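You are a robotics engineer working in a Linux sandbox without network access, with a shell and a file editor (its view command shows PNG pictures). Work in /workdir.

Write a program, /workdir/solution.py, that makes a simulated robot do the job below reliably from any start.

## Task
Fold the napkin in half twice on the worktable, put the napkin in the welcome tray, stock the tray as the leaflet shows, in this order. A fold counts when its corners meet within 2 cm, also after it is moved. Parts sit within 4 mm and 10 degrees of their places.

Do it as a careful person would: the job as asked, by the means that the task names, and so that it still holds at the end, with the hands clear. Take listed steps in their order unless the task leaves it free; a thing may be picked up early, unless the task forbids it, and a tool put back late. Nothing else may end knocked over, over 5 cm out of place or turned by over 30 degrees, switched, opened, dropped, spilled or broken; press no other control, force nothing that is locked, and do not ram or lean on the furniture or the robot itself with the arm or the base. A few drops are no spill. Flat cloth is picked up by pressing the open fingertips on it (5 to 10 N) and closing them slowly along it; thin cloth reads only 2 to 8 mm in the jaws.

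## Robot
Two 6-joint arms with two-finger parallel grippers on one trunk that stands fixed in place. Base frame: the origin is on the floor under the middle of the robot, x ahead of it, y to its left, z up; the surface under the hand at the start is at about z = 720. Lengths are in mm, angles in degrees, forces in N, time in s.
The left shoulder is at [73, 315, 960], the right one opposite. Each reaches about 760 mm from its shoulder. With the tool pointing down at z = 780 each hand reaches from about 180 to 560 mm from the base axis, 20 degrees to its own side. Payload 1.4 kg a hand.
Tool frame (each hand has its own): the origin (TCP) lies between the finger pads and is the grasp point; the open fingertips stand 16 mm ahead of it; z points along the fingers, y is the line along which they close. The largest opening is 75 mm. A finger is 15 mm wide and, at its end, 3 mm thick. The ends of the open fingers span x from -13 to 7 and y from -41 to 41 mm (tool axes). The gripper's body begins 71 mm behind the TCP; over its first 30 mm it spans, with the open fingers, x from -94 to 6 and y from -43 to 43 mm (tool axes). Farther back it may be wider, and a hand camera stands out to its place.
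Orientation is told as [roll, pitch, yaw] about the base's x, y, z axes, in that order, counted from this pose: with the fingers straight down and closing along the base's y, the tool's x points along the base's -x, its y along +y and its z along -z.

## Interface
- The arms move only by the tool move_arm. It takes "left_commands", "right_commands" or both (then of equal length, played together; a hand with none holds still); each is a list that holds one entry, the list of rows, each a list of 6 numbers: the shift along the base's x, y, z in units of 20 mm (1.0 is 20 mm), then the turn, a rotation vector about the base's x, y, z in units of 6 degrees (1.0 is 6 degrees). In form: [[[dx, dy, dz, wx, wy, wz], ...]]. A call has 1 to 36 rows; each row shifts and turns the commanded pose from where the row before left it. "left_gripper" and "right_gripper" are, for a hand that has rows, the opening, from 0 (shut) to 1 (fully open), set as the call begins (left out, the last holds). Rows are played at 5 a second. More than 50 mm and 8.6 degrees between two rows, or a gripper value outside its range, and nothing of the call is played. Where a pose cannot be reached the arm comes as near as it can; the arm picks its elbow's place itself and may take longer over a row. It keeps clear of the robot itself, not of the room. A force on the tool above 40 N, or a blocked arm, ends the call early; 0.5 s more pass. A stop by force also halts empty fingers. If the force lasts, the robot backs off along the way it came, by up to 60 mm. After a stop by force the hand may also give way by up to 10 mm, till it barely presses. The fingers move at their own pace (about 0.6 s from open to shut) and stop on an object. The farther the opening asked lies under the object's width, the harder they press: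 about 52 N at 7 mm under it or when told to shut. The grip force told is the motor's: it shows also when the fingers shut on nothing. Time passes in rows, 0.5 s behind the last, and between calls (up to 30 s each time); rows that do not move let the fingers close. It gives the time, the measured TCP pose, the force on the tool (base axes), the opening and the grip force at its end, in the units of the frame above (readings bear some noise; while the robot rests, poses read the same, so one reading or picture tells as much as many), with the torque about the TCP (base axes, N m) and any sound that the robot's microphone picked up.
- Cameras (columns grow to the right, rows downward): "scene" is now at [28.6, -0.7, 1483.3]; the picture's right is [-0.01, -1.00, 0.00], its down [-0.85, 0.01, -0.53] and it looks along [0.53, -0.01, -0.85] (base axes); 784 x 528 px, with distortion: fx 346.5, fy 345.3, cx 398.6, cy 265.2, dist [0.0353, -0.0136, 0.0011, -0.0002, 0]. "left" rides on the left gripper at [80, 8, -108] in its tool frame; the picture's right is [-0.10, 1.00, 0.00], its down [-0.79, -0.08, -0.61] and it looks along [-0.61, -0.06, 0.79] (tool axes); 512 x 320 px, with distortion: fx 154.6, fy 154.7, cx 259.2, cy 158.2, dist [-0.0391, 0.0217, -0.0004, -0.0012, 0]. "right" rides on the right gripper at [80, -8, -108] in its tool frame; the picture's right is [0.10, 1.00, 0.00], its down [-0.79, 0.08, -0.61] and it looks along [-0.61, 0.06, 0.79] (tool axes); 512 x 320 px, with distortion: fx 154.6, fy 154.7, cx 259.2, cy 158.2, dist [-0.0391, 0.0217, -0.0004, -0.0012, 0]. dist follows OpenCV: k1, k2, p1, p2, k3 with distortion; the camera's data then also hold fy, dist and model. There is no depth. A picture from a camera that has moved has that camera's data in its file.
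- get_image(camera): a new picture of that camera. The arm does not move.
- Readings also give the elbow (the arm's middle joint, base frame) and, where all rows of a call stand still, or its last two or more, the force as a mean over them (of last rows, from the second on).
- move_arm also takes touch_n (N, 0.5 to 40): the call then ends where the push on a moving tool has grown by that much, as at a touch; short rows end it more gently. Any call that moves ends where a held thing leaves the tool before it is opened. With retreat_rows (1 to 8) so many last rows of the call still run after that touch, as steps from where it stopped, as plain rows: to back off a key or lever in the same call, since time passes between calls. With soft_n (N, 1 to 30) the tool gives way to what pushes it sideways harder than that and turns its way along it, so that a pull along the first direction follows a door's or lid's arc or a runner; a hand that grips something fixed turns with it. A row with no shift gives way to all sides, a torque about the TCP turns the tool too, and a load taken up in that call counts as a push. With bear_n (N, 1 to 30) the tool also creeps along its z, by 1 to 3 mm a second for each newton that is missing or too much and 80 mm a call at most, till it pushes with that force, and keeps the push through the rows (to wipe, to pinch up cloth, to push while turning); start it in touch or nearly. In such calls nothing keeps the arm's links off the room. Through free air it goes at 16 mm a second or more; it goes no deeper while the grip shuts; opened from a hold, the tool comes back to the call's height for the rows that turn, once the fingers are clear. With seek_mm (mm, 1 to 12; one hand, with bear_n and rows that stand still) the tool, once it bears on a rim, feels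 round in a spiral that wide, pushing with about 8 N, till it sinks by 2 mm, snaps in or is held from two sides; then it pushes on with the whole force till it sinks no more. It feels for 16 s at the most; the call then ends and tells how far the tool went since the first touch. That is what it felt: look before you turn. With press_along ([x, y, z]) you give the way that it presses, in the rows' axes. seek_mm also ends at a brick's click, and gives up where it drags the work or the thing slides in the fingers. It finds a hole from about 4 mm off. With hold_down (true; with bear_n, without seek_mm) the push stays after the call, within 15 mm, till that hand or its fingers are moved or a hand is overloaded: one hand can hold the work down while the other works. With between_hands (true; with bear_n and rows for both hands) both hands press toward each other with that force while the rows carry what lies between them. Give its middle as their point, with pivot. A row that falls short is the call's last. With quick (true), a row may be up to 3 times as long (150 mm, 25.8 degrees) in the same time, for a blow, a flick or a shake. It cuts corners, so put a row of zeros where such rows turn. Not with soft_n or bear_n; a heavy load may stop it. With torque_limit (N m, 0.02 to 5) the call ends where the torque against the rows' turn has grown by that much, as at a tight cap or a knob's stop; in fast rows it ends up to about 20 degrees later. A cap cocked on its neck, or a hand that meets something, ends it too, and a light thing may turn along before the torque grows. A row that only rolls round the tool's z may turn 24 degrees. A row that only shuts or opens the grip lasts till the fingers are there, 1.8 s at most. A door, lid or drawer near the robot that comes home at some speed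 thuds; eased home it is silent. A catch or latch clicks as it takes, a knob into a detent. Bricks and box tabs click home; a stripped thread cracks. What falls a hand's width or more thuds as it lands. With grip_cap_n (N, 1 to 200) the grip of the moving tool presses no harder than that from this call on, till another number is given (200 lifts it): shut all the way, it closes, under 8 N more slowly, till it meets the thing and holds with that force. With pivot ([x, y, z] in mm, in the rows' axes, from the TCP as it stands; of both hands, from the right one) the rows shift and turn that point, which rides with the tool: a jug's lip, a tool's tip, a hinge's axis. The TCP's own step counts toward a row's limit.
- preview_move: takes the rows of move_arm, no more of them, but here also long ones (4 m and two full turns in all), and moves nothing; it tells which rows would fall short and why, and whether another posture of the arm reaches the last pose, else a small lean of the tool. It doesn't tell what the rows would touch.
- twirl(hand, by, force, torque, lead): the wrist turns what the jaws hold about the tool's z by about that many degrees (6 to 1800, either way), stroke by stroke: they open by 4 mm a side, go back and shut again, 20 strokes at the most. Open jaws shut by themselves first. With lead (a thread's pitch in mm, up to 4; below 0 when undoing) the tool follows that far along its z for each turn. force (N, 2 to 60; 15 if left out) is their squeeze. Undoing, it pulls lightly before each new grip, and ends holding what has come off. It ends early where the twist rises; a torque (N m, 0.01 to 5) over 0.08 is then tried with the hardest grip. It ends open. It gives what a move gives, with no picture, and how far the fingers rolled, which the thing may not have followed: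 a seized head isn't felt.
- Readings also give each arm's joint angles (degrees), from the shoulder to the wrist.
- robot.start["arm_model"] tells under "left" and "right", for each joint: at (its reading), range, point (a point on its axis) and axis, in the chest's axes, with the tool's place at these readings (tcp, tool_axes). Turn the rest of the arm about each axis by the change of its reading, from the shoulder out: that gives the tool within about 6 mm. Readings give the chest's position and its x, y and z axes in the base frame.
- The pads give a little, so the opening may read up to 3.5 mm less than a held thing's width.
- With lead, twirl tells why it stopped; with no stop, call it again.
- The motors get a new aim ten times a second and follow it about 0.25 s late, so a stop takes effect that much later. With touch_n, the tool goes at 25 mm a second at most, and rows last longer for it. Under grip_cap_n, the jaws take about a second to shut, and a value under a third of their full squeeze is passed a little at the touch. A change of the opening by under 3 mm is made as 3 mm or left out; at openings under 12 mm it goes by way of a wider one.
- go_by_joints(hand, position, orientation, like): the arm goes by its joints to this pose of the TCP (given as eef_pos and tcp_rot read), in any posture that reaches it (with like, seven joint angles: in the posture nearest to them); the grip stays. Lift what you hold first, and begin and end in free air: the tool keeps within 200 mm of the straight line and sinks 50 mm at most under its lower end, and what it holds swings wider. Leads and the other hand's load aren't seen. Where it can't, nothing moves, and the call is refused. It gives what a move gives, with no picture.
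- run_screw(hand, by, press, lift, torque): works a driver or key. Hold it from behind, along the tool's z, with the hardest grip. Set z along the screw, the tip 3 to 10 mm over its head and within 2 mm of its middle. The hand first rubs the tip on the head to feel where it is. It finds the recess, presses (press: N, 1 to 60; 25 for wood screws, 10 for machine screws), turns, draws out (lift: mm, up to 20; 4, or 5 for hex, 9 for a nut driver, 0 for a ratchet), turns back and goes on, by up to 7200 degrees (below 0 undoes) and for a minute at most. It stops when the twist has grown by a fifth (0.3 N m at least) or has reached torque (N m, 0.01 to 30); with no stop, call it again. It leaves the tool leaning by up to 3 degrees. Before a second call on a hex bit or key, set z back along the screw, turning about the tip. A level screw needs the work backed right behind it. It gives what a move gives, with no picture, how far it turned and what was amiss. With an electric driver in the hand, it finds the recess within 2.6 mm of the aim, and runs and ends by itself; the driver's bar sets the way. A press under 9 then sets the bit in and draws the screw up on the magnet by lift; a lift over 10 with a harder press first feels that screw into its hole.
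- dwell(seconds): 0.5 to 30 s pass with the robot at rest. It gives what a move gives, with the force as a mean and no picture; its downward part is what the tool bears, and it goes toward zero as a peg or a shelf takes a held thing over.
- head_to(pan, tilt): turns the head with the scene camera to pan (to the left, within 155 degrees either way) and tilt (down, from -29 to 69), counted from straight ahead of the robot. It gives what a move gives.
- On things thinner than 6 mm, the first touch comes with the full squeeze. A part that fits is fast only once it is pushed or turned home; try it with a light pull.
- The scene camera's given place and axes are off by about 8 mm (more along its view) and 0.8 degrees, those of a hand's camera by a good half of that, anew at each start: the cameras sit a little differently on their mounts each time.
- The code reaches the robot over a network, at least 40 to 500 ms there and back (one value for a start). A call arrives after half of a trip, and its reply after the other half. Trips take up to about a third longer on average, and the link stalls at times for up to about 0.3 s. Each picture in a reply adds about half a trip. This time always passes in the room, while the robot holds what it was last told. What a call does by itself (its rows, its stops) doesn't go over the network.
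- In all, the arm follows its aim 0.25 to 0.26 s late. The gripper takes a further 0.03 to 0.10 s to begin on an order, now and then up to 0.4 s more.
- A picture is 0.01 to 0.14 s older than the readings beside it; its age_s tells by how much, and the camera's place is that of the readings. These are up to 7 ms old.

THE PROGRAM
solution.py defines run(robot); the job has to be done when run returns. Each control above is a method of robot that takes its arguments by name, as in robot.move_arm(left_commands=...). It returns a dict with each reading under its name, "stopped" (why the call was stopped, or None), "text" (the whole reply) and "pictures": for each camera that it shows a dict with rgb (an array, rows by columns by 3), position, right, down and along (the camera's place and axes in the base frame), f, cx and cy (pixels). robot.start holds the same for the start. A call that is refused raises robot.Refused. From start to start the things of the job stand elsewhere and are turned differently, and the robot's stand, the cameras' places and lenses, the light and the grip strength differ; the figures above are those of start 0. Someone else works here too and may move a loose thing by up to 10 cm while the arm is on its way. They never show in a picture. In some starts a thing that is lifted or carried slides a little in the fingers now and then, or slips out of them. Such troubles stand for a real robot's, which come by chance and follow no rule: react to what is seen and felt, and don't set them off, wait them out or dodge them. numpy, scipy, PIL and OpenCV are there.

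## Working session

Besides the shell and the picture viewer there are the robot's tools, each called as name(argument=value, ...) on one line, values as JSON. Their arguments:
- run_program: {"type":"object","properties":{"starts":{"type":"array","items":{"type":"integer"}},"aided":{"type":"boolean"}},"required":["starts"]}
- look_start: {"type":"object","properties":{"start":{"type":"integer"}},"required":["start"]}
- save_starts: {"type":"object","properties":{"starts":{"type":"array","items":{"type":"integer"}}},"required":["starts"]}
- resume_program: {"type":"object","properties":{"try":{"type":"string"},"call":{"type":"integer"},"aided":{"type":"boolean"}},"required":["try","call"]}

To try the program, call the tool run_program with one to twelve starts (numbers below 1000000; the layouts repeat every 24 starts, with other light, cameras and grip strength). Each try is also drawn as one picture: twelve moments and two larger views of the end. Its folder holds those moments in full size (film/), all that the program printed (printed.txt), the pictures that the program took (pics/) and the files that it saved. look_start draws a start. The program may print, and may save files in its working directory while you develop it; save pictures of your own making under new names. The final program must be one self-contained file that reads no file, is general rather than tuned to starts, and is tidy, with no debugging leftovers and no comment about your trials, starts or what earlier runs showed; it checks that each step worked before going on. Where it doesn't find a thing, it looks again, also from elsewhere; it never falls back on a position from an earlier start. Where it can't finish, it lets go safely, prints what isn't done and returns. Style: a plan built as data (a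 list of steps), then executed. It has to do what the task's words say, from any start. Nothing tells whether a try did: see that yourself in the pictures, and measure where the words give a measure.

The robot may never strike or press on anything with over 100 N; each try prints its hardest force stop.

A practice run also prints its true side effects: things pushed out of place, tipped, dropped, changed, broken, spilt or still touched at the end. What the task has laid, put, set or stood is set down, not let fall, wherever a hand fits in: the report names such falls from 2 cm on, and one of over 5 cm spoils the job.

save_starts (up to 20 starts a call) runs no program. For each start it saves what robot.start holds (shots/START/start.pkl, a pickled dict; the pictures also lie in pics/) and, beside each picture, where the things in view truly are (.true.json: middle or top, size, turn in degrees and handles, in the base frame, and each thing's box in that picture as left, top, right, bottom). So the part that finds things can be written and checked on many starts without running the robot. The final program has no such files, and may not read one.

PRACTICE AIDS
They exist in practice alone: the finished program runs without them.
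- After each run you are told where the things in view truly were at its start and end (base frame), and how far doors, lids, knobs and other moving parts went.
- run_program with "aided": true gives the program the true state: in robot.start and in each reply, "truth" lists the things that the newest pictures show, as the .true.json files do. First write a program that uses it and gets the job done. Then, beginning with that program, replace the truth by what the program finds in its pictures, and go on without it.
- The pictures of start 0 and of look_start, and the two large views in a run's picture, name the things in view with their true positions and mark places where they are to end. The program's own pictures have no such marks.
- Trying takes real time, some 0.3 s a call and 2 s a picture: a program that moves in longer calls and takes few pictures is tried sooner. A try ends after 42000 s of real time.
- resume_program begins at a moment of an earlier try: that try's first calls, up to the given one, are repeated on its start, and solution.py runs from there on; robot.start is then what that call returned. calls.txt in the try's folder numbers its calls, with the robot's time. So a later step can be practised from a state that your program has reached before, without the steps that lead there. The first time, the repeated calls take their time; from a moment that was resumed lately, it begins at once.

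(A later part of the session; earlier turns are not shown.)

```bash
cd /workdir; cat dev/src/a_geometry.py dev/src/d_room.py dev/src/e_tray.py dev/src/k_hands.py
```

```text
"""Folds the napkin twice, lays it in the welcome tray and stocks the tray as the leaflet shows.

Lengths are in mm. A pose is a pair (position, rotation matrix). The head camera, levelled on the
table's edges, gives a map of the table top. Hand pictures are matched to that map, which tells
where the soft arms truly are; all work is done in the frame of that map.
"""
import cmath
import copy
import itertools
import math
from dataclasses import dataclass, field, replace

import cv2
import numpy as np
from scipy import ndimage
from scipy.optimize import least_squares, minimize
from scipy.spatial.transform import Rotation

# ---------------------------------------------------------------- geometry

X, Y, Z = np.eye(3)
DOWN = np.diag([-1.0, 1.0, -1.0])
JOINTS = [0, 1, 3, 4, 5, 6]


class Trouble(Exception):
    """A step did not work out."""


def first(candidates, complaint):
    """The first candidate that is not None."""
    for candidate in candidates:
        if candidate is not None:
            return candidate
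    raise Trouble(complaint)


def norm(v):
    return math.sqrt(np.vdot(v, v))


def clamp(value, low=-1.0, high=1.0):
    return min(max(value, low), high)


def unit(v):
    v = np.asarray(v, float)
    return v / max(norm(v), 1e-9)


def flat(v):
    return np.array([v[0], v[1], 0.0])


def at_height(p, z):
    return np.array([p[0], p[1], z], float)


def heading(degrees):
    return np.array([np.cos(np.radians(degrees)), np.sin(np.radians(degrees)), 0.0])


def bearing(v):
    return float(np.degrees(np.arctan2(v[1], v[0])))


def wrap(degrees, period=360.0):
    return (degrees + period / 2) % period - period / 2


def turn(vector):
    return cv2.Rodrigues(np.asarray(vector, float))[0]


def turn_of(R):
    return Rotation.from_matrix(R).as_rotvec()


def angle_between(R, S):
    return float(np.degrees(np.arccos(np.clip((np.trace(R.T @ S) - 1) / 2, -1, 1))))


def tool(yaw, lean=0.0, roll=0.0):
    """Fingers down, the camera behind them as seen along `yaw`, the tips leaning ahead by `lean`."""
    return turn(math.radians(yaw) * Z) @ turn(-math.radians(lean) * Y) @ turn(math.radians(roll) * X) @ DOWN


def blend(a, b, t):
    return a[0] + t * (b[0] - a[0]), turn(t * turn_of(b[1] @ a[1].T)) @ a[1]


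def shifted(pose, by):
    return pose[0] + by, pose[1]


class Chain:
    """An arm's kinematics: a swing, three joints in an upright plane, a bend and a roll."""

    def __init__(self, model, chest):
        P = np.array(model['point'], float)[JOINTS] + chest
        A = np.array([unit(a) for a in np.array(model['axis'], float)[JOINTS]])
        p = np.array(model['tcp'], float) + chest
        R = Rotation.from_matrix(np.array(model['tool_axes']).T).as_matrix()
        for i, a in enumerate(np.radians(model['at'])[JOINTS]):
            back = turn(-a * A[i])
            P[i + 1:] = P[i] + (P[i + 1:] - P[i]) @ back.T
            A[i + 1:] = A[i + 1:] @ back.T
            p, R = P[i] + back @ (p - P[i]), back @ R
        P[1:, 1] = P[0, 1]
        P[5, 2] = P[4, 2]
        self.P, self.A, self.p, self.R = P, np.round(A), p, R
        self.links = [complex(b[2] - a[2], b[0] - a[0]) for a, b in ((P[1], P[2]), (P[2], P[3]), (P[3], P[5]))]
        self.low, self.high = np.radians(np.array(model['range'])[JOINTS]).T
        self.base = flat(P[0])

    def frames(self, q):
        """The tool's pose, and a point and the axis of each joint."""
        R, t = np.eye(3), np.zeros(3)
        P, A = np.zeros((6, 3)), np.zeros((6, 3))
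        for i in range(6):
            P[i], A[i] = R @ self.P[i] + t, R @ self.A[i]
            R = R @ turn(q[i] * self.A[i])
            t = P[i] - R @ self.P[i]
        return R @ self.p + t, R @ self.R, P, A

    def pose(self, q):
        return self.frames(q)[:2]

    def solve(self, pose, margin=2.0):
        """Joint angles for a pose, `margin` degrees inside their ranges (the elbow thrice that); None if there are none."""
        R = pose[1] @ self.R.T
        wrist = pose[0] + R @ (self.P[5] - self.p)
        swing = math.atan2(wrist[1] - self.base[1], wrist[0] - self.base[0])
        M = turn(-swing * Z) @ R
        s = self.A[4][0]
        pitch, bend, roll = math.atan2(s * M[0, 1], s * M[2, 1]), math.acos(clamp(M[1, 1])), math.atan2(s * M[1, 0], -s * M[1, 2])
        upper, fore, hand = self.links
        aim = complex(wrist[2] - self.P[1][2], math.hypot(*(wrist - self.base)[:2]) + self.base[0] - self.P[1][0])
        aim -= hand * cmath.exp(1j * pitch)
        cosine = (abs(aim) ** 2 - abs(upper) ** 2 - abs(fore) ** 2) / (2 * abs(upper * fore))
        elbow = math.acos(clamp(cosine)) - cmath.phase(fore / upper)
        shoulder = cmath.phase(aim / (upper + fore * cmath.exp(1j * elbow)))
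        q = np.array([swing * self.A[0][2], shoulder, elbow, math.remainder(pitch - shoulder - elbow, math.tau), bend, roll])
        room = math.radians(margin)
        inside = (q >= self.low + room).all() and (q <= self.high - room).all() and elbow >= self.low[2] + 3 * room
        return q if inside and abs(cosine) < 1 else None


class View:
    """A picture with its camera."""

    def __init__(self, picture):
        self.rgb = picture['rgb']
        self.p = np.array(picture['position'], float)
        axes = np.array([picture['right'], picture['down'], picture['along']], float)
        self.R = Rotation.from_matrix(axes.T).as_matrix()
        self.K = np.array([[picture['f'], 0, picture['cx']], [0, picture['fy'], picture['cy']], [0, 0, 1.0]])
        self.dist = np.array(picture['dist'], float)

    def placed(self, p, R):
        view = copy.copy(self)
        view.p, view.R = p, R
        return view

    def moved(self, shift, spin=np.zeros(3)):
        return self.placed(self.p + shift, turn(spin) @ self.R)

    def project(self, points):
        c = (np.asarray(points, float) - self.p) @ self.R
        z = np.maximum(c[..., 2], 1e-3)
        x, y = np.clip(c[..., 0] / z, -3, 3), np.clip(c[..., 1] / z, -3, 3)
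        k1, k2, p1, p2 = self.dist[:4]
        r2 = np.minimum(x * x + y * y, 4.0)
        g = 1 + k1 * r2 + k2 * r2 * r2
        u = x * g + 2 * p1 * x * y + p2 * (r2 + 2 * x * x)
        v = y * g + p1 * (r2 + 2 * y * y) + 2 * p2 * x * y
        return np.stack([u * self.K[0, 0] + self.K[0, 2], v * self.K[1, 1] + self.K[1, 2]], -1)

    def rays(self, uv):
        uv = np.asarray(uv, float)
        n = cv2.undistortPointsIter(uv.reshape(-1, 1, 2), self.K, self.dist, None, None, (3, 20, 1e-6)).reshape(-1, 2)
        return (np.c_[n, np.ones(len(n))] @ self.R.T).reshape(uv.shape[:-1] + (3,))

    def on_plane(self, uv, z):
        d = self.rays(uv)
        return self.p + d * ((z - self.p[2]) / d[..., 2:])

    def shows(self, uv, pad=2):
        h, w = self.rgb.shape[:2]
        return (uv[..., 0] > pad) & (uv[..., 0] < w - 1 - pad) & (uv[..., 1] > pad) & (uv[..., 1] < h - 1 - pad)


def sample(image, uv):
    grid = uv.astype(np.float32) if uv.ndim == 3 else uv.astype(np.float32).reshape(1, -1, 2)
    out = cv2.remap(image, grid[..., 0], grid[..., 1], cv2.INTER_LINEAR, borderMode=cv2.BORDER_REPLICATE)
    return out.reshape(uv.shape[:-1] + image.shape[2:])


def blur(image, sigma):
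    return cv2.GaussianBlur(np.asarray(image, np.float32), (0, 0), sigma)


def logs(rgb):
    return np.log(rgb.astype(np.float32) + 8)


def disc(radius):
    return cv2.getStructuringElement(cv2.MORPH_ELLIPSE, (2 * radius + 1, 2 * radius + 1))


def grow(mask, radius):
    return cv2.dilate(mask.astype(np.uint8), disc(radius)) > 0


def shrink(mask, radius):
    return cv2.erode(mask.astype(np.uint8), disc(radius)) > 0
# ---------------------------------------------------------------- solids and clearances


@dataclass
class Solid:
    """A box, or a cylinder along its own z."""
    centre: np.ndarray
    axes: np.ndarray
    half: np.ndarray
    round: bool = False

    def distance(self, points):
        c = np.abs((points - self.centre) @ self.axes)
        d = np.stack([np.hypot(c[..., 0], c[..., 1]), c[..., 2]], -1) - self.half[1:] if self.round else c - self.half
        return np.linalg.norm(np.maximum(d, 0), axis=-1) + np.minimum(d.max(-1), 0)

    def corners(self):
        return self.centre + (np.array(list(itertools.product((-1, 1), repeat=3))) * self.half) @ self.axes.T


def block(low, high):
    return Solid((np.array(low) + high) / 2, np.eye(3), (np.array(high) - low) / 2)


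def furniture(table):
    """The robot's platform and the cabinets beside the table."""
    (near, right), (_, left) = table.low, table.high
    return [block([-300, -430, 600], [186, 430, 872]),
            block([near + 280, left, 600], [1500, 1500, 865]), block([near + 280, -1500, 600], [1500, right, 865])]


def clearance(spheres, solids):
    middles, radii = spheres
    return min([(solid.distance(middles) - radii).min() for solid in solids], default=1e3)


def gap_between(a, b):
    return (np.linalg.norm(a[0][:, None] - b[0][None], axis=-1) - a[1][:, None] - b[1][None]).min()


def hidden(view, table, solids):
    """The cells of the map that solids hide from a camera."""
    mask = np.zeros(table.known.shape, np.uint8)
    for solid in solids:
        d = solid.corners() - view.p
        cells = ((view.p + d * (TABLE_Z - view.p[2]) / d[:, 2:])[:, :2] - table.low) / CELL
        cv2.fillConvexPoly(mask, cv2.convexHull(np.round(cells[:, ::-1]).astype(np.int32)), 1)
    return mask > 0
# ---------------------------------------------------------------- the tray

TRAY_HALF = np.array([114.0, 178.0])
RIM = 8.0
RIM_Z = 748.0
BED_Z = 726.0
BED_LONG = 214.0


@dataclass
class Tray:
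    """The welcome tray. In its own axes x runs along the rack's rows and y points to the rack."""
    centre: np.ndarray
    yaw: float

    @property
    def axes(self):
        return turn(np.radians(self.yaw) * Z)

    def at(self, x, y, z):
        return at_height(self.centre + self.axes @ [x, y, 0], z)

    @property
    def bed(self):
        return self.at(0, RIM + BED_LONG / 2 - TRAY_HALF[1], BED_Z)

    def solids(self):
        w, h = TRAY_HALF
        boxes = [(-w, RIM - w, -h, h), (w - RIM, w, -h, h), (-w, w, -h, RIM - h), (-w, w, RIM + BED_LONG - h, h)]
        return [Solid(self.at((a + b) / 2, (c + d) / 2, (TABLE_Z + RIM_Z) / 2), self.axes, np.array([b - a, d - c, RIM_Z - TABLE_Z]) / 2)
                for a, b, c, d in boxes]
# ---------------------------------------------------------------- moving about

# The point of the shut fingers that touches the table.
NIB = np.array([5.0, 0.0, 13.0])
TRAVEL_Z = 880.0
ARM_GAP = 36.0


def nib_of(pose):
    return pose[0] + pose[1] @ NIB


def by_nib(point, R):
    return point - R @ NIB, R


class Worker:
    """The robot at its table: pictures, and ways through the room."""

    def __init__(self, robot):
        self.body = Body(robot)
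        self.left, self.right = self.arms = self.body.arms
        self.head = self.table = self.covered = None

    def solids(self):
        return furniture(self.table) + self.things() if self.table else []

    def other(self, arm):
        return self.right if arm is self.left else self.left

    def leaned(self, arm, point, R, margin=7.0, least=-30, room=-1e3):
        """The pose with the nib at a point, leaned outward from `R` as little as reach and room allow."""
        axis = np.cross(unit(flat(point) - arm.chain.base), Z)
        for lean in sorted(range(least, 90, 5), key=abs):
            pose = by_nib(point, turn(np.radians(lean) * axis) @ R)
            q = arm.joints(pose, margin=margin)
            if q is not None and (room < 0 or clearance(arm.shape(q, 30), self.solids()) > room):
                return pose
        raise Trouble(f'the {arm.name} hand cannot reach {point.round()}')

    @staticmethod
    def gap(poses, opening):
        """How far hands at these poses are from each other."""
        shapes = [arm.shape(arm.joints(pose, margin=1), opening) for arm, pose in poses.items()]
        return gap_between(*shapes) if len(shapes) > 1 else np.inf

    def raised(self, arm, pose, by):
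        try:
            return self.leaned(arm, nib_of(pose) + by * Z, pose[1], 5.0, room=10.0)
        except Trouble:
            return self.leaned(arm, nib_of(pose) + by * Z, pose[1], 3.0)

    def tracks_apart(self, tracks):
        """Whether the arms keep clear of each other when they follow these tracks together."""
        shapes = []
        for arm in self.arms:
            track = tracks.get(arm, np.array([arm.q, arm.q]))
            marks = arm.effort(track, 40)
            shapes.append([arm.shape(q, arm.opening) for q in resampled(track, marks, np.linspace(0, marks[-1], 16))])
        gaps = [gap_between(*two) for two in zip(*shapes)]
        return min(gaps) > min(ARM_GAP + 12, gaps[0], gaps[-1]) - 4

    def way_over(self, arm, goal, aside):
        """A joint track to a pose, over everything that stands on the table, that comes in from `aside` mm to the arm's side."""
        ends = [arm.pose, goal] + [self.leaned(arm, nib_of(goal) + aside * arm.side * Y, goal[1], 3.0)] * (aside > 0)
        for extra in (0, 40, 80, 130, 180):
            start, end, *beside = [self.raised(arm, pose, max(TRAVEL_Z + extra - nib_of(pose)[2], 0)) for pose in ends]
            over = arm.along_joints(*[arm.joints(pose, margin=1) for pose in (start, *beside, end)])
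            if min(clearance(arm.shape(q, FULL_OPENING), self.solids()) for q in over[min(2, len(over) - 1)::2]) > 12:
                break
        down = [arm.joints(blend(end, goal, t), margin=1) for t in (0.5, 1)]
        return arm.along_joints(*over[1:], *[q for q in down if q is not None])

    def part_hands(self):
        """Moves the hands apart, one at a time, where they block each other."""
        for arm, attempt in itertools.product(self.arms, range(3)):
            other, moves = self.other(arm), []
            for way in map(unit, itertools.product((-1, 0, 1), (0, arm.side), (0, 1))):
                pose = shifted(arm.pose, 35 * way)
                q = arm.joints(pose)
                if q is not None and way.any() and clearance(arm.shape(q, arm.opening), self.solids()) > 3:
                    moves.append((gap_between(arm.shape(q, arm.opening), other.shape(other.q, other.opening)), q))
            for _, q in sorted(moves, key=lambda move: -move[0])[:5]:
                if not self.body.play({arm: arm.along_joints(q)}, pace=15):
                    break

    def travel(self, goals, grips=None):
        try:
            self.go_over(goals, grips)
        except Trouble:
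            self.part_hands()
            self.go_over(goals, grips)

    def go_over(self, goals, grips):
        """Takes hands to poses by their joints."""
        low = [arm for arm in goals if nib_of(arm.pose)[2] < TRAVEL_Z - 15]
        if low:
            self.body.move({arm: [self.raised(arm, arm.pose, TRAVEL_Z - nib_of(arm.pose)[2])] for arm in low}, rest=0)
        for aside in (0, 80, 160):
            tracks = {arm: self.way_over(arm, goal, aside) for arm, goal in goals.items()}
            if self.tracks_apart(tracks):
                return self.body.follow(tracks, pace=40, grips=grips)
            for a, b in itertools.permutations(goals, 2):
                if self.tracks_apart({a: tracks[a]}) and self.tracks_apart({a: tracks[a][[-1, -1]], b: tracks[b]}):
                    for arm in (a, b):
                        self.body.follow({arm: tracks[arm]}, pace=40, grips=grips and {arm: grips[arm]})
                    return None
        self.body.move({arm: [self.leaned(arm, nib_of(arm.pose) + 120 * arm.side * Y, arm.pose[1], 3.0)] for arm in goals})
        self.body.follow({arm: self.way_over(arm, goal, 160) for arm, goal in goals.items()}, pace=40, grips=grips)

    def park(self, *arms):
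        """Takes hands out of the head's view of the table."""
        goals = {arm: (np.array([150, arm.side * 555, 1000.0]), tool(arm.side * 70, 10)) for arm in arms or self.arms}
        goals = {arm: goal for arm, goal in goals.items() if norm(goal[0] - arm.pose[0]) > 40}
        if goals:
            self.travel(goals)

    def overview(self):
        return self.body.picture('scene').placed(self.head.p, self.head.R)

    def look(self, arm):
        return self.body.look(arm, self.table, self.covered)
```

```bash
cd /workdir; cat dev/src/c_arms.py dev/src/b_table.py
```

```text
# ---------------------------------------------------------------- the arms

FULL_OPENING = 75.0
TIP = 16.0
SHORT = 'a hand fell short of its way'
# A joint stops this far short of its command, held by friction.
SLACK = np.radians([0.33, 1.12, 0.88, 0.7, 0.56, 0.62])
# In small steps: how far it stops short after turning back, how far it slips on when it does not,
# and the scatter of both.
SLACK_BACK = np.radians([0.24, 1.04, 0.82, 0.62, 0.55, 0.55])
SLIP = np.radians([0.02, 0.03, 0.17, 0.14, 0.08, 0.15])
SCATTER_BACK = np.radians([0.11, 0.33, 0.28, 0.2, 0.14, 0.16])
SCATTER_ON = np.radians([0.11, 0.15, 0.2, 0.2, 0.16, 0.15])
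# How far a joint gives way, in radians for a newton millimetre.
GIVE = np.radians([0.72, 0.72, 0.72, 3.0, 3.2, 3.0]) / 1000
# The outlines of the two fingertips in the right hand's picture, in pixels from their apexes,
# and where such an apex is on the tool.
TIP_OUTLINES = [np.array([[-1, 4.3], [-3.2, 4.6], [-6.8, 8.1], [-17.2, 20], [-27.7, 28], [-1.1, 28], [-0.2, 20], [-0.2, 4.6]]),
                np.array([[1.3, 4.3], [-0.5, 4.6], [-1.8, 8.3], [-3.2, 12.3], [-3.6, 28], [23.3, 28], [15.3, 20], [3.1, 4.6]])]
TIP_APEXES = np.array([[8.4, -38.8, 17.8], [8.4, 38.8, 17.8]])
# Spheres (x, y, z, radius) in the tool's frame: a shut finger, and the rest of the hand with its camera.
FINGER = np.array([[x, r, z, r] for z, back, r in ((14, 2, 2), (7, -8, 2.3), (0, -14, 2.8), (-10, -22, 3.5), (-20, -29, 4.5),
                                                  (-32, -38, 6), (-46, -58, 8), (-60, -80, 11))
                   for x in np.linspace(back, 7 - r, int((7 - back) / (2 * r + 3)) + 2)])
HAND = np.array([[x, y, -87, 17] for x in (-78, -44, -10) for y in (-28, 0, 28)]
                + [[-44, 0, -125, 40], [-66, 0, -166, 42], [-22, 0, -166, 42], [-44, 0, -205, 45]]
                + [[25, 0, -135, 12], [55, 0, -125, 12], [86, 0, -116, 21]])


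def find_tip(image, outline, expected):
    """The pixel of a fingertip's apex, dark before a bright ground, and how well it matches."""
    apex = np.array([27 if outline[:, 0].mean() < 0 else 16, 4])
    shape = np.zeros((30 * 8, 44 * 8), np.uint8)
    cv2.fillPoly(shape, [np.round((outline + apex + 0.5) * 8 - 0.5).astype(np.int32)], 255)
    shape = blur(cv2.resize(shape, (44, 30), interpolation=cv2.INTER_AREA), 0.9)
    u, v = np.round(expected - apex - 14).astype(int)
    score = cv2.matchTemplate(-np.clip(image[v:v + 58, u:u + 72], 70, 160), shape, cv2.TM_CCOEFF_NORMED)
    _, top, _, at = cv2.minMaxLoc(cv2.resize(score, None, fx=10, fy=10, interpolation=cv2.INTER_CUBIC))
    return np.array([u, v]) + apex + (np.array(at) - 4.5) / 10, top


class Arm:
    """One arm: its readings, and what the pictures have taught about where it truly is."""

    def __init__(self, name, start):
        self.name, self.side = name, (1 if name == 'left' else -1)
        self.chain = Chain(start['arm_model'][name], np.array(start['chest position']))
        self.update(start)
        self.lag = np.zeros(6)
        camera = View(start['pictures'][name])
        p, R = self.read
        self.camera = camera.placed(R.T @ (camera.p - p), R.T @ camera.R)
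        self.mount = np.zeros(3)
        self.backdrops, self.tips = [], [(None, 0.0)] * 2
        self.fixes = []
        self.weights = None

    def update(self, reply):
        roll, pitch, yaw = reply[self.name + '_tcp_rot']
        self.read = np.array(reply[self.name + '_eef_pos'], float), tool(yaw, -pitch, roll)
        q = np.radians(reply[self.name + '_joint angles'])[JOINTS]
        exact = self.chain.solve(self.read, -3)
        self.q = exact if exact is not None and np.abs(exact - q).max() < 0.01 else q
        self.opening = reply[self.name + '_opening']
        self.squeeze = reply[self.name + '_finger_force']
        self.force = np.array(reply[self.name + '_contact_force'], float)

    def fit_mount(self, rgb):
        """Shifts the camera on the tool so that the open fingertips are where its pictures show them."""
        self.backdrops.append(rgb[..., 0].astype(np.float32))
        images = self.backdrops[-1], np.percentile(self.backdrops, 85, axis=0).astype(np.float32)
        outlines = TIP_OUTLINES if self.side < 0 else [o * [-1, 1] for o in TIP_OUTLINES[::-1]]
        for i, expected in enumerate(self.camera.project(TIP_APEXES)):
            found = [find_tip(image, outlines[i], expected) for image in images]
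            self.tips[i] = max(found + [self.tips[i]], key=lambda tip: tip[1])
        if self.tip_match > 0.8:
            tips = np.array([uv for uv, _ in self.tips])
            self.mount = least_squares(lambda m: np.r_[(self.camera.moved(m).project(TIP_APEXES) - tips).ravel() / 0.3, m / 5],
                                       np.zeros(3)).x
            self.weights = None

    @property
    def tip_match(self):
        return min(match for _, match in self.tips)

    def _features(self, pose):
        return np.concatenate([pose[0] / 220, pose[1][:, 2] / 0.9, pose[1][:, 0] / 2.0])

    def _plane(self, pose):
        return turn(np.radians(bearing(pose[0] - self.chain.base)) * Z)

    @staticmethod
    def _kernel(a, b):
        d = ((a[:, None] - b[None]) ** 2).sum(-1)
        parts = np.stack([np.ones_like(d), np.exp(-d / 2), np.exp(-d / 0.08)])
        spread = np.array([[6, 7, 0.8]] * 3 + [np.radians([3.5, 1.0, 0.12])] * 3)
        return np.tensordot(spread ** 2, parts, 1)

    def _learn(self):
        """Gaussian-process regression of the true pose's offset from the read one."""
        fixes, offsets, noise = self.fixes[-80:], [], []
        for age, (read, seen, spread) in enumerate(fixes[::-1]):
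            R = seen.R @ self.camera.R.T
            lever = -R @ (self.camera.p + self.mount)
            S = self._plane(read).T
            offsets.append(np.r_[S @ (seen.p + lever - read[0]), S @ turn_of(R @ read[1].T)])
            T = np.block([[S, S @ np.cross(np.eye(3), lever).T], [np.zeros((3, 3)), S]])
            stale = np.r_[[1.0] * 3, np.radians([0.15] * 3)] * min(age, 1)
            noise.append(np.diag(T @ spread @ T.T) * (1 if age else 0.3) + stale ** 2)
        self.places = np.array([self._features(read) for read, _, _ in fixes[::-1]])
        K = self._kernel(self.places, self.places)
        self.weights = np.array([np.linalg.solve(K[k] + np.diag(np.array(noise)[:, k]), np.array(offsets)[:, k])
                                 for k in range(6)])

    def _offset(self, read):
        if not self.fixes:
            return np.zeros(3), np.eye(3)
        if self.weights is None:
            self._learn()
        e = (self._kernel(self._features(read)[None], self.places)[:, 0] * self.weights).sum(1)
        S = self._plane(read)
        return S @ e[:3], turn(S @ e[3:])

    def to_true(self, read):
        shift, spin = self._offset(read)
        return read[0] + shift, spin @ read[1]

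    def to_read(self, pose):
        read = pose
        for _ in range(3):
            shift, spin = self._offset(read)
            read = pose[0] - shift, spin.T @ pose[1]
        return read

    @property
    def pose(self):
        return self.to_true(self.read)

    def joints(self, pose, margin=3.0):
        return self.chain.solve(self.to_read(pose), margin)

    def view_from(self, pose, view):
        return view.placed(pose[0] + pose[1] @ (self.camera.p + self.mount), pose[1] @ self.camera.R)

    def shape(self, q, opening):
        """Spheres that fill the hand and the forearm: their middles and radii."""
        read_p, read_R, P, _ = self.chain.frames(q)
        p, R = self.to_true((read_p, read_R))
        fingers = FINGER + [0, opening / 2, 0, 0]
        hand = np.vstack([fingers, fingers * [1, -1, 1, 1], HAND])
        forearm = P[3] + np.linspace(0, 1, 7)[:, None] * (P[2] - P[3])
        return np.vstack([p + hand[:, :3] @ R.T, forearm]), np.r_[hand[:, 3], [48.0] * 7]

    def along_line(self, *poses):
        """The joints' track for straight moves through the poses."""
        track, a = [self.q], self.pose
        for b in poses:
            n = int(max(norm(b[0] - a[0]) / 20, angle_between(a[1], b[1]) / 6)) + 1
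            for t in np.arange(1, n + 1) / n:
                q = self.joints(blend(a, b, t), 4.0 if t < 1 else 1.0)
                if q is not None:
                    track.extend(np.linspace(track[-1], q, int(np.abs(q - track[-1]).max() / 0.2) + 2)[1:])
            if q is None:
                raise Trouble(f'the {self.name} hand cannot reach {b[0].round()}')
            a = b
        return np.array(track)

    def along_joints(self, *stops):
        """The joints' track for even turns through the given joint angles."""
        track = [self.q]
        for q in stops:
            track.extend(np.linspace(track[-1], q, int(np.abs(q - track[-1]).max() / 0.08) + 2)[1:])
        return np.array(track)

    def effort(self, track, pace):
        """For each point of a track, the rows that it takes to get there."""
        poses = [self.chain.pose(q) for q in track]
        steps = [max(norm(b[0] - a[0]) / pace, angle_between(a[1], b[1]) / min(6.0, 0.3 * pace), 1e-6)
                 for a, b in zip(poses, poses[1:])]
        return np.r_[0, np.cumsum(steps)]

    def commands(self, track, pressing):
        """The joint commands that make the joints follow a track in spite of their friction."""
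        lead = self.lag if pressing else np.clip(self.lag, -1.35 * SLACK, 1.35 * SLACK)
        held, commands = track[0].copy(), [track[0] + self.lag]
        for q in track[1:]:
            moving = np.abs(q - held) > np.radians(0.04)
            way = np.sign(q - held)
            lead = np.where(moving & (way * lead < 0.7 * SLACK), way * SLACK, lead)
            held = np.where(moving, q, held)
            commands.append(np.clip(q + lead, self.chain.low + 0.004, self.chain.high - 0.004))
        return np.array(commands)

    def strain(self, q, force):
        """How far the joint commands must lead for the tool to push with a force."""
        at, _, P, A = self.chain.frames(q)
        return GIVE * (np.cross(A, at - P) @ force)

    def fine_command(self, goal, stiffness):
        """The joint command for a last small correction. Only joints that do more good than harm take part."""
        p, R = self.to_read(goal)
        at, Rat, P, A = self.chain.frames(self.q)
        J = np.vstack([np.cross(A, at - P).T, A.T]) * stiffness[:, None]
        e = np.r_[p - at, turn_of(R @ Rat.T)] * stiffness
        choices = []
        for used in itertools.product((False, True), repeat=6):
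            K = J * used
            step = np.linalg.solve(K.T @ K + 300 * np.eye(6), K.T @ e)
            onward = step * self.lag > 0.6 * SLACK_BACK * np.abs(step)
            scatter = K * np.where(onward, SCATTER_ON, SCATTER_BACK)
            choices.append((norm(e - K @ step) ** 2 + 0.7 * (scatter ** 2).sum(), step, onward))
        _, step, onward = min(choices, key=lambda c: c[0])
        way = np.sign(step)
        back = way * (SLACK_BACK + 0.5 * np.clip(way * self.lag + SLACK_BACK, -0.006, 0.002))
        lead = np.where(onward, self.lag - way * np.minimum(SLIP, 0.5 * np.abs(step)), back)
        return self.q + step + np.where(step == 0, self.lag, lead)


def resampled(track, marks, at):
    return np.array([np.interp(at, marks, column) for column in track.T]).T


def rows_between(poses):
    return np.array([np.r_[(b[0] - a[0]) / 20, np.degrees(turn_of(b[1] @ a[1].T)) / 6] for a, b in zip(poses, poses[1:])])


class Body:
    """The robot: moves in true poses, and pictures with their true cameras."""

    def __init__(self, robot):
        self.robot = robot
        self.left, self.right = Arm('left', robot.start), Arm('right', robot.start)
        self.arms = (self.left, self.right)

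    def call(self, control, **arguments):
        try:
            reply = getattr(self.robot, control)(**arguments)
        except self.robot.Refused as refusal:
            raise Trouble(f'{control} was refused: {refusal}')
        if 'left_eef_pos' in reply:
            for arm in self.arms:
                arm.update(reply)
        return reply

    def picture(self, camera):
        return View(self.call('get_image', camera=camera)['pictures'][camera])

    def play(self, tracks, pace=35.0, rest=1, grips=None, push=None, pressing=False, loaded=False, **options):
        """Plays joint tracks together, at about `pace` mm a row. Returns why they ended early, if they did.

        The force `push` is built up in the rows of `rest`. With `pressing` a push that the hands already exert is kept.
        `loaded` hands may be held back by what they touch.
        """
        efforts = {arm: arm.effort(track, pace) for arm, track in tracks.items()}
        n = int(np.ceil(1.2 * max(e[-1] for e in efforts.values())))
        t = np.linspace(0, 1, n + 1)
        t = np.r_[t - 0.1 * np.sin(2 * np.pi * t) * min(1, 6 / n), np.ones(rest)]
        paths = {arm: resampled(track, efforts[arm], t * efforts[arm][-1]) for arm, track in tracks.items()}
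        commands = {arm: arm.commands(path, pressing) for arm, path in paths.items()}
        if push is not None:
            for arm, c in commands.items():
                c[-rest:] += np.linspace(0, 1, rest + 1)[1:, None] * arm.strain(tracks[arm][-1], push)
        while True:
            rows = {arm: rows_between([arm.chain.pose(q) for q in c]) for arm, c in commands.items()}
            too_long = np.flatnonzero(np.any([(np.linalg.norm(r[:, :3], axis=1) > 2.4) | (np.linalg.norm(r[:, 3:], axis=1) > 1.4)
                                              for r in rows.values()], axis=0))
            if not len(too_long):
                break
            commands = {arm: np.insert(c, too_long + 1, (c[too_long] + c[too_long + 1]) / 2, axis=0) for arm, c in commands.items()}
        count = len(next(iter(rows.values())))
        for part in np.array_split(np.arange(count), (count + 35) // 36):
            arguments = {arm.name + '_commands': [r[part].tolist()] for arm, r in rows.items()}
            arguments.update({arm.name + '_gripper': float(np.clip(g / FULL_OPENING, 0, 1)) for arm, g in (grips or {}).items()})
            reply = self.call('move_arm', **arguments, **options)
            if reply['stopped'] or 'out of reach' in reply['text']:
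                for arm in tracks:
                    arm.lag = np.zeros(6)
                return reply['stopped'] or SHORT
        for arm in tracks:
            arm.lag = commands[arm][-1] - arm.q
            if not pressing and not loaded:
                steps = np.diff(paths[arm][max(n - 4, 0):n + 1], axis=0)
                last = steps.sum(0)
                sure = (np.abs(last) > np.radians(1.0)) & (np.abs(steps).sum(0) < 1.01 * np.abs(last))
                give = np.radians(0.3)
                middle, half = np.where(sure, np.sign(last) * SLACK, 0), np.where(sure, give, SLACK + give)
                arm.lag = np.clip(arm.lag, middle - half, middle + half)
        return None

    def follow(self, tracks, **options):
        """Plays joint tracks that have to run to about their end."""
        why = self.play(tracks, **options)
        if why and (why != SHORT or any(norm(arm.chain.pose(track[-1])[0] - arm.read[0]) > 25 for arm, track in tracks.items())):
            raise Trouble(why)

    def move(self, ways, **options):
        """Straight moves through poses, for one arm or both."""
        self.follow({arm: arm.along_line(*poses) for arm, poses in ways.items()}, **options)

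    def settle(self, goals, within=1.0, rounds=4, upright=0.5, degrees=1.5):
        """Small moves until the hands are at their goals. `upright` weighs errors in height."""
        stiffness = np.r_[1, 1, upright, [np.degrees(within / degrees)] * 3]
        for _ in range(rounds):
            errors = {arm: np.r_[goal[0] - arm.pose[0], turn_of(goal[1] @ arm.pose[1].T)] * stiffness
                      for arm, goal in goals.items()}
            commands = {arm: arm.fine_command(goals[arm], stiffness) for arm, e in errors.items()
                        if max(norm(e[:3]), norm(e[3:])) > within}
            arguments = {}
            for arm, command in commands.items():
                path = np.linspace(arm.q + arm.lag, command, 3)
                if np.abs(path[-1] - path[0]).max() > 1e-4:
                    rows = rows_between([arm.chain.pose(q) for q in path[[0, 1, 2, 2]]])
                    arguments[arm.name + '_commands'] = [rows.tolist()]
            if not arguments:
                return
            stopped = self.call('move_arm', **arguments)['stopped']
            for arm, command in commands.items():
                arm.lag = np.zeros(6) if stopped else np.clip(command - arm.q, -2 * SLACK, 2 * SLACK)

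    def grip(self, openings, rows=2, **options):
        arguments = {}
        for arm, opening in openings.items():
            arguments[arm.name + '_commands'] = [[[0.0] * 6] * rows]
            arguments[arm.name + '_gripper'] = float(np.clip(opening / FULL_OPENING, 0, 1))
        return self.call('move_arm', **arguments, **options)

    def look(self, arm, table, covered):
        """A hand's picture with its true camera. Its match with the map teaches the arm where it is."""
        given = self.picture(arm.name)
        R = given.R @ arm.camera.R.T
        read = given.p - R @ arm.camera.p, R
        if arm.opening > FULL_OPENING - 0.5 and len(arm.backdrops) < 16:
            arm.fit_mount(given.rgb)
        guess = arm.view_from(arm.to_true(read), given)
        settled = len(arm.fixes) > 2
        view, fit, spread = table.locate(guess, covered, not arm.fixes)
        if arm.fixes and fit < 0.6 and not settled:
            view, fit, spread = table.locate(guess, covered, True)
        close = norm(view.p - guess.p) < 25 and angle_between(view.R, guess.R) < 3
        self.last_fit = fit, view, guess, spread
        if fit > 0.62 and (close or not settled or fit > 0.8):
            arm.fixes.append((read, view, spread * (0.3 / (1.1 - fit)) ** -2))
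            arm.weights = None
        return arm.view_from(arm.to_true(read), given)
# ---------------------------------------------------------------- the table as a map

TABLE_Z = 720.0
TABLE_SIZE = np.array([800.0, 1230.0])
TABLE_THICK = 25.0
CELL = 2.0


def find_edge(view, middle, out, half, search):
    """Pixels on the straight edge near `middle` at which wood ends towards `out`."""
    along = np.cross(out, Z)
    s, t = np.arange(-search, search + 1.0), np.linspace(-half, half, 90)
    columns = np.arange(len(t))
    uv = view.project(middle + s[:, None, None] * out + t[None, :, None] * along)
    light = blur(logs(view.rgb)[..., :2].mean(-1), 0.6)
    drop = -np.gradient(blur(sample(light, uv), 0.8), axis=0) * view.shows(uv)
    yellow = blur(sample(view.rgb[..., 1].astype(np.float32) - view.rgb[..., 2], uv), 2)
    merit = np.clip(drop, 0, 0.06) * np.clip(np.roll(yellow, 12, axis=0) / 45, 0, 1) ** 2
    lines = np.concatenate([np.clip(np.arange(len(s))[:, None] + np.round(slope * t).astype(int), 0, len(s) - 1)
                            for slope in np.linspace(-0.06, 0.06, 49)])
    rows = np.clip(lines[merit[lines, columns].sum(1).argmax()] + np.arange(-4, 5)[:, None], 0, len(s) - 1)
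    w = np.maximum(drop[rows, columns], 0) ** 3
    good = w.max(0) > 0.012 ** 3
    if good.sum() < 5:
        raise Trouble('an edge of the table is not seen')
    at = (w * s[rows]).sum(0)[good] / w.sum(0)[good]
    return view.project(middle + at[:, None] * out + t[good, None] * along)


def level_on_table(view):
    """The head's view, corrected so that the table has its true shape, and the table's middle."""
    deep, wide = TABLE_SIZE
    under = TABLE_Z - TABLE_THICK
    near = find_edge(view, np.array([280, 0, under]), -X, 480, 120)
    x = np.median(view.on_plane(near, under)[:, 0])
    right = find_edge(view, np.array([x + deep / 2, -wide / 2 - 20, TABLE_Z]), -Y, deep / 2 - 20, 220)
    y = np.median(view.on_plane(right, TABLE_Z)[:, 1])
    left = find_edge(view, np.array([x + deep / 2, y + wide, TABLE_Z]), Y, deep / 2 - 20, 50)
    far = find_edge(view, np.array([x + deep, y + 220, TABLE_Z]), X, 180, 50)
    edges = [(near, under, 0, -deep / 2, 1.0), (right, TABLE_Z, 1, -wide / 2, 1.0),
             (left, TABLE_Z, 1, wide / 2, 1.0), (far, TABLE_Z, 0, deep / 2, 3.0)]

    def gaps(a):
        v = view.moved(a[:3], np.radians(a[3:6]))
        spin = turn(np.radians(a[8]) * Z)
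        return [(((v.on_plane(uv, z) - flat(a[6:8])) @ spin)[:, k] - at) / spread for uv, z, k, at, spread in edges]

    a = np.r_[np.zeros(6), x + deep / 2, y + wide / 2, 0]
    for loss in ('soft_l1', 'cauchy'):
        a = least_squares(lambda a: np.concatenate(gaps(a) + [a[:3] / 8, a[3:6] / 0.7, a[8:] / 0.3]),
                          a, loss=loss, f_scale=1.5).x
    if min((np.abs(g) < 1.5).sum() for g in gaps(a)[:3]) < 45 or abs(a[2]) > 45 or norm(a[3:6]) > 3.5:
        raise Trouble("the table's edges do not fit together")
    return view.moved(a[:3], np.radians(a[3:6])), a[6:8]


def bare_wood(rgb, seen):
    """Where a picture from above shows wood, knots included."""
    L = logs(rgb)
    red, yellow, light = blur(L[..., 0] - L[..., 1], 0.8), blur(L[..., 1] - L[..., 2], 0.8), L[..., 1]
    warm = seen & (yellow > 0.2) & (red > -0.05) & (light > 4.0)
    if warm.sum() < 50:
        return warm
    red0, yellow0 = np.median(red[warm]), np.median(yellow[warm])
    wood = seen & (np.abs(red - red0) < 0.16) & (np.abs(yellow - yellow0) < 0.2) & (light > 3.8)
    _, labels, stats, _ = cv2.connectedComponentsWithStats((~wood).astype(np.uint8))
    for i in np.flatnonzero(stats[:, 4] < 330):
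        left, top, w, h = stats[i, :4]
        box = np.s_[top:top + h, left:left + w]
        spot = labels[box] == i
        r = red[box][spot]
        if i and r.mean() > red0 and r.max() < red0 + 0.6 and yellow[box][spot].min() > 0.1 and seen[box][spot].all():
            wood[box] |= spot
    return shrink(wood, 2)


def grain(light, mask, fine, coarse):
    """The wood's pattern, free of shadows and exposure."""
    m = mask.astype(np.float32)

    def mean(a, sigma):
        return blur(a * m, sigma) / (blur(m, sigma) + 1e-4)

    band = (mean(light, fine) - mean(light, coarse)) * m
    return band / np.sqrt(mean(band * band, 3 * coarse) + 0.012 ** 2)


def brightness(rgb):
    return logs(rgb)[..., 1:].mean(-1)


class TableMap:
    """The table top from straight above."""

    def __init__(self, middle):
        self.low, self.high = middle - TABLE_SIZE / 2, middle + TABLE_SIZE / 2
        x, y = np.meshgrid(*[np.arange(a, b - 1e-6, CELL) for a, b in zip(self.low, self.high)], indexing='ij')
        self.points = np.stack([x, y, np.full(x.shape, TABLE_Z)], -1)
        self.light = np.zeros(x.shape, np.float32)
        self.known = np.zeros(x.shape, bool)

    def add(self, view, covered):
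        """Takes in the bare wood of a head picture where the map has none yet."""
        uv = view.project(self.points)
        rgb = sample(view.rgb.astype(np.float32), uv)
        bare = bare_wood(rgb, view.shows(uv)) & ~covered
        bare[:3] = bare[-3:] = bare[:, :3] = bare[:, -3:] = False
        light, both = brightness(rgb), bare & self.known
        light += blur((self.light - light) * both, 12) / (blur(both, 12) + 1e-4)
        self.light = np.where(self.known, self.light, light)
        self.known |= bare

    def locate(self, view, covered, search):
        """A hand's view moved to where it fits the map, how well it fits and the spread of its pose."""
        reach = min(2.3 * (view.p[2] - TABLE_Z), 420)
        (i, j), n = ((view.p[:2] - self.low) / CELL).astype(int), int(reach / CELL)
        box = np.s_[max(i - n, 0):max(i + n, 0), max(j - n, 0):max(j + n, 0)]
        P, light = self.points[box], self.light[box]
        if min(light.shape) < 20:
            return view, 0.0, None
        usable = self.known[box] & ~covered[box] & (np.linalg.norm(P[..., :2] - view.p[:2], axis=-1) < reach)
        rgb = view.rgb.astype(np.float32)
        coloured = shrink(np.ptp(cv2.blur(rgb, (3, 3)), axis=-1) > 22, 2).astype(np.float32)

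        def from_above(v, image, k=1):
            uv = v.project(P[::k, ::k])
            return sample(image, uv), v.shows(uv) & ((P[::k, ::k] - v.p) @ v.R[:, 2] > 20) & (sample(coloured, uv) > 0.9)

        if search:
            pad, soft, tries = 8, blur(brightness(rgb), 0.8), []
            target = np.pad(grain(cv2.blur(light, (2, 2))[::2, ::2], usable[::2, ::2], 0.8, 4), pad)
            back = -134 * view.R[:, 2]
            for spin in np.radians(list(itertools.product(np.arange(-6, 7, 2), repeat=3))):
                v = view.moved(turn(spin) @ back - back, spin)
                pattern = np.clip(grain(*from_above(v, soft, 2), 0.8, 4), -2, 2)
                _, top, _, at = cv2.minMaxLoc(cv2.matchTemplate(target, pattern, cv2.TM_CCORR))
                tries.append((top, v.moved((flat(at[::-1]) - flat([pad, pad])) * 2 * CELL)))
            view = max(tries, key=lambda t: t[0])[1]
        for fine, coarse, rounds in ((2.5, 10, 5), (1.2, 5, 8)):
            image, seen = from_above(view, rgb)
            wood = bare_wood(image, seen) & usable
            use = shrink(wood, 1)
            if use.sum() < 400:
                return view, 0.0, None
            a = grain(light, wood, fine, coarse)
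            for _ in range(rounds):
                b = grain(brightness(from_above(view, rgb)[0]), wood, fine, coarse)
                gx, gy = (g[use] for g in np.gradient((a + b) / 2, CELL))
                d = (P - view.p)[use]
                n = np.c_[gx, gy, -(gx * d[:, 0] + gy * d[:, 1]) / d[:, 2]]
                J, e = np.c_[n, np.cross(d, n)], (b - a)[use]
                w = 1 / (1 + (blur((b - a) ** 2, 4)[use] / 0.4) ** 2) / (1 + e * e)
                H = (J * w[:, None]).T @ J + np.diag([0.3, 0.3, 0.3, 3e3, 3e3, 3e3])
                step = np.linalg.solve(H, J.T @ (w * e))
                view = view.moved(step[:3], step[3:])
                if norm(step[:3]) < 0.1:
                    break
        fit = (a * b)[use].mean() / np.sqrt((a * a)[use].mean() * (b * b)[use].mean())
        return view, float(fit), 20 * np.linalg.inv(H)
```

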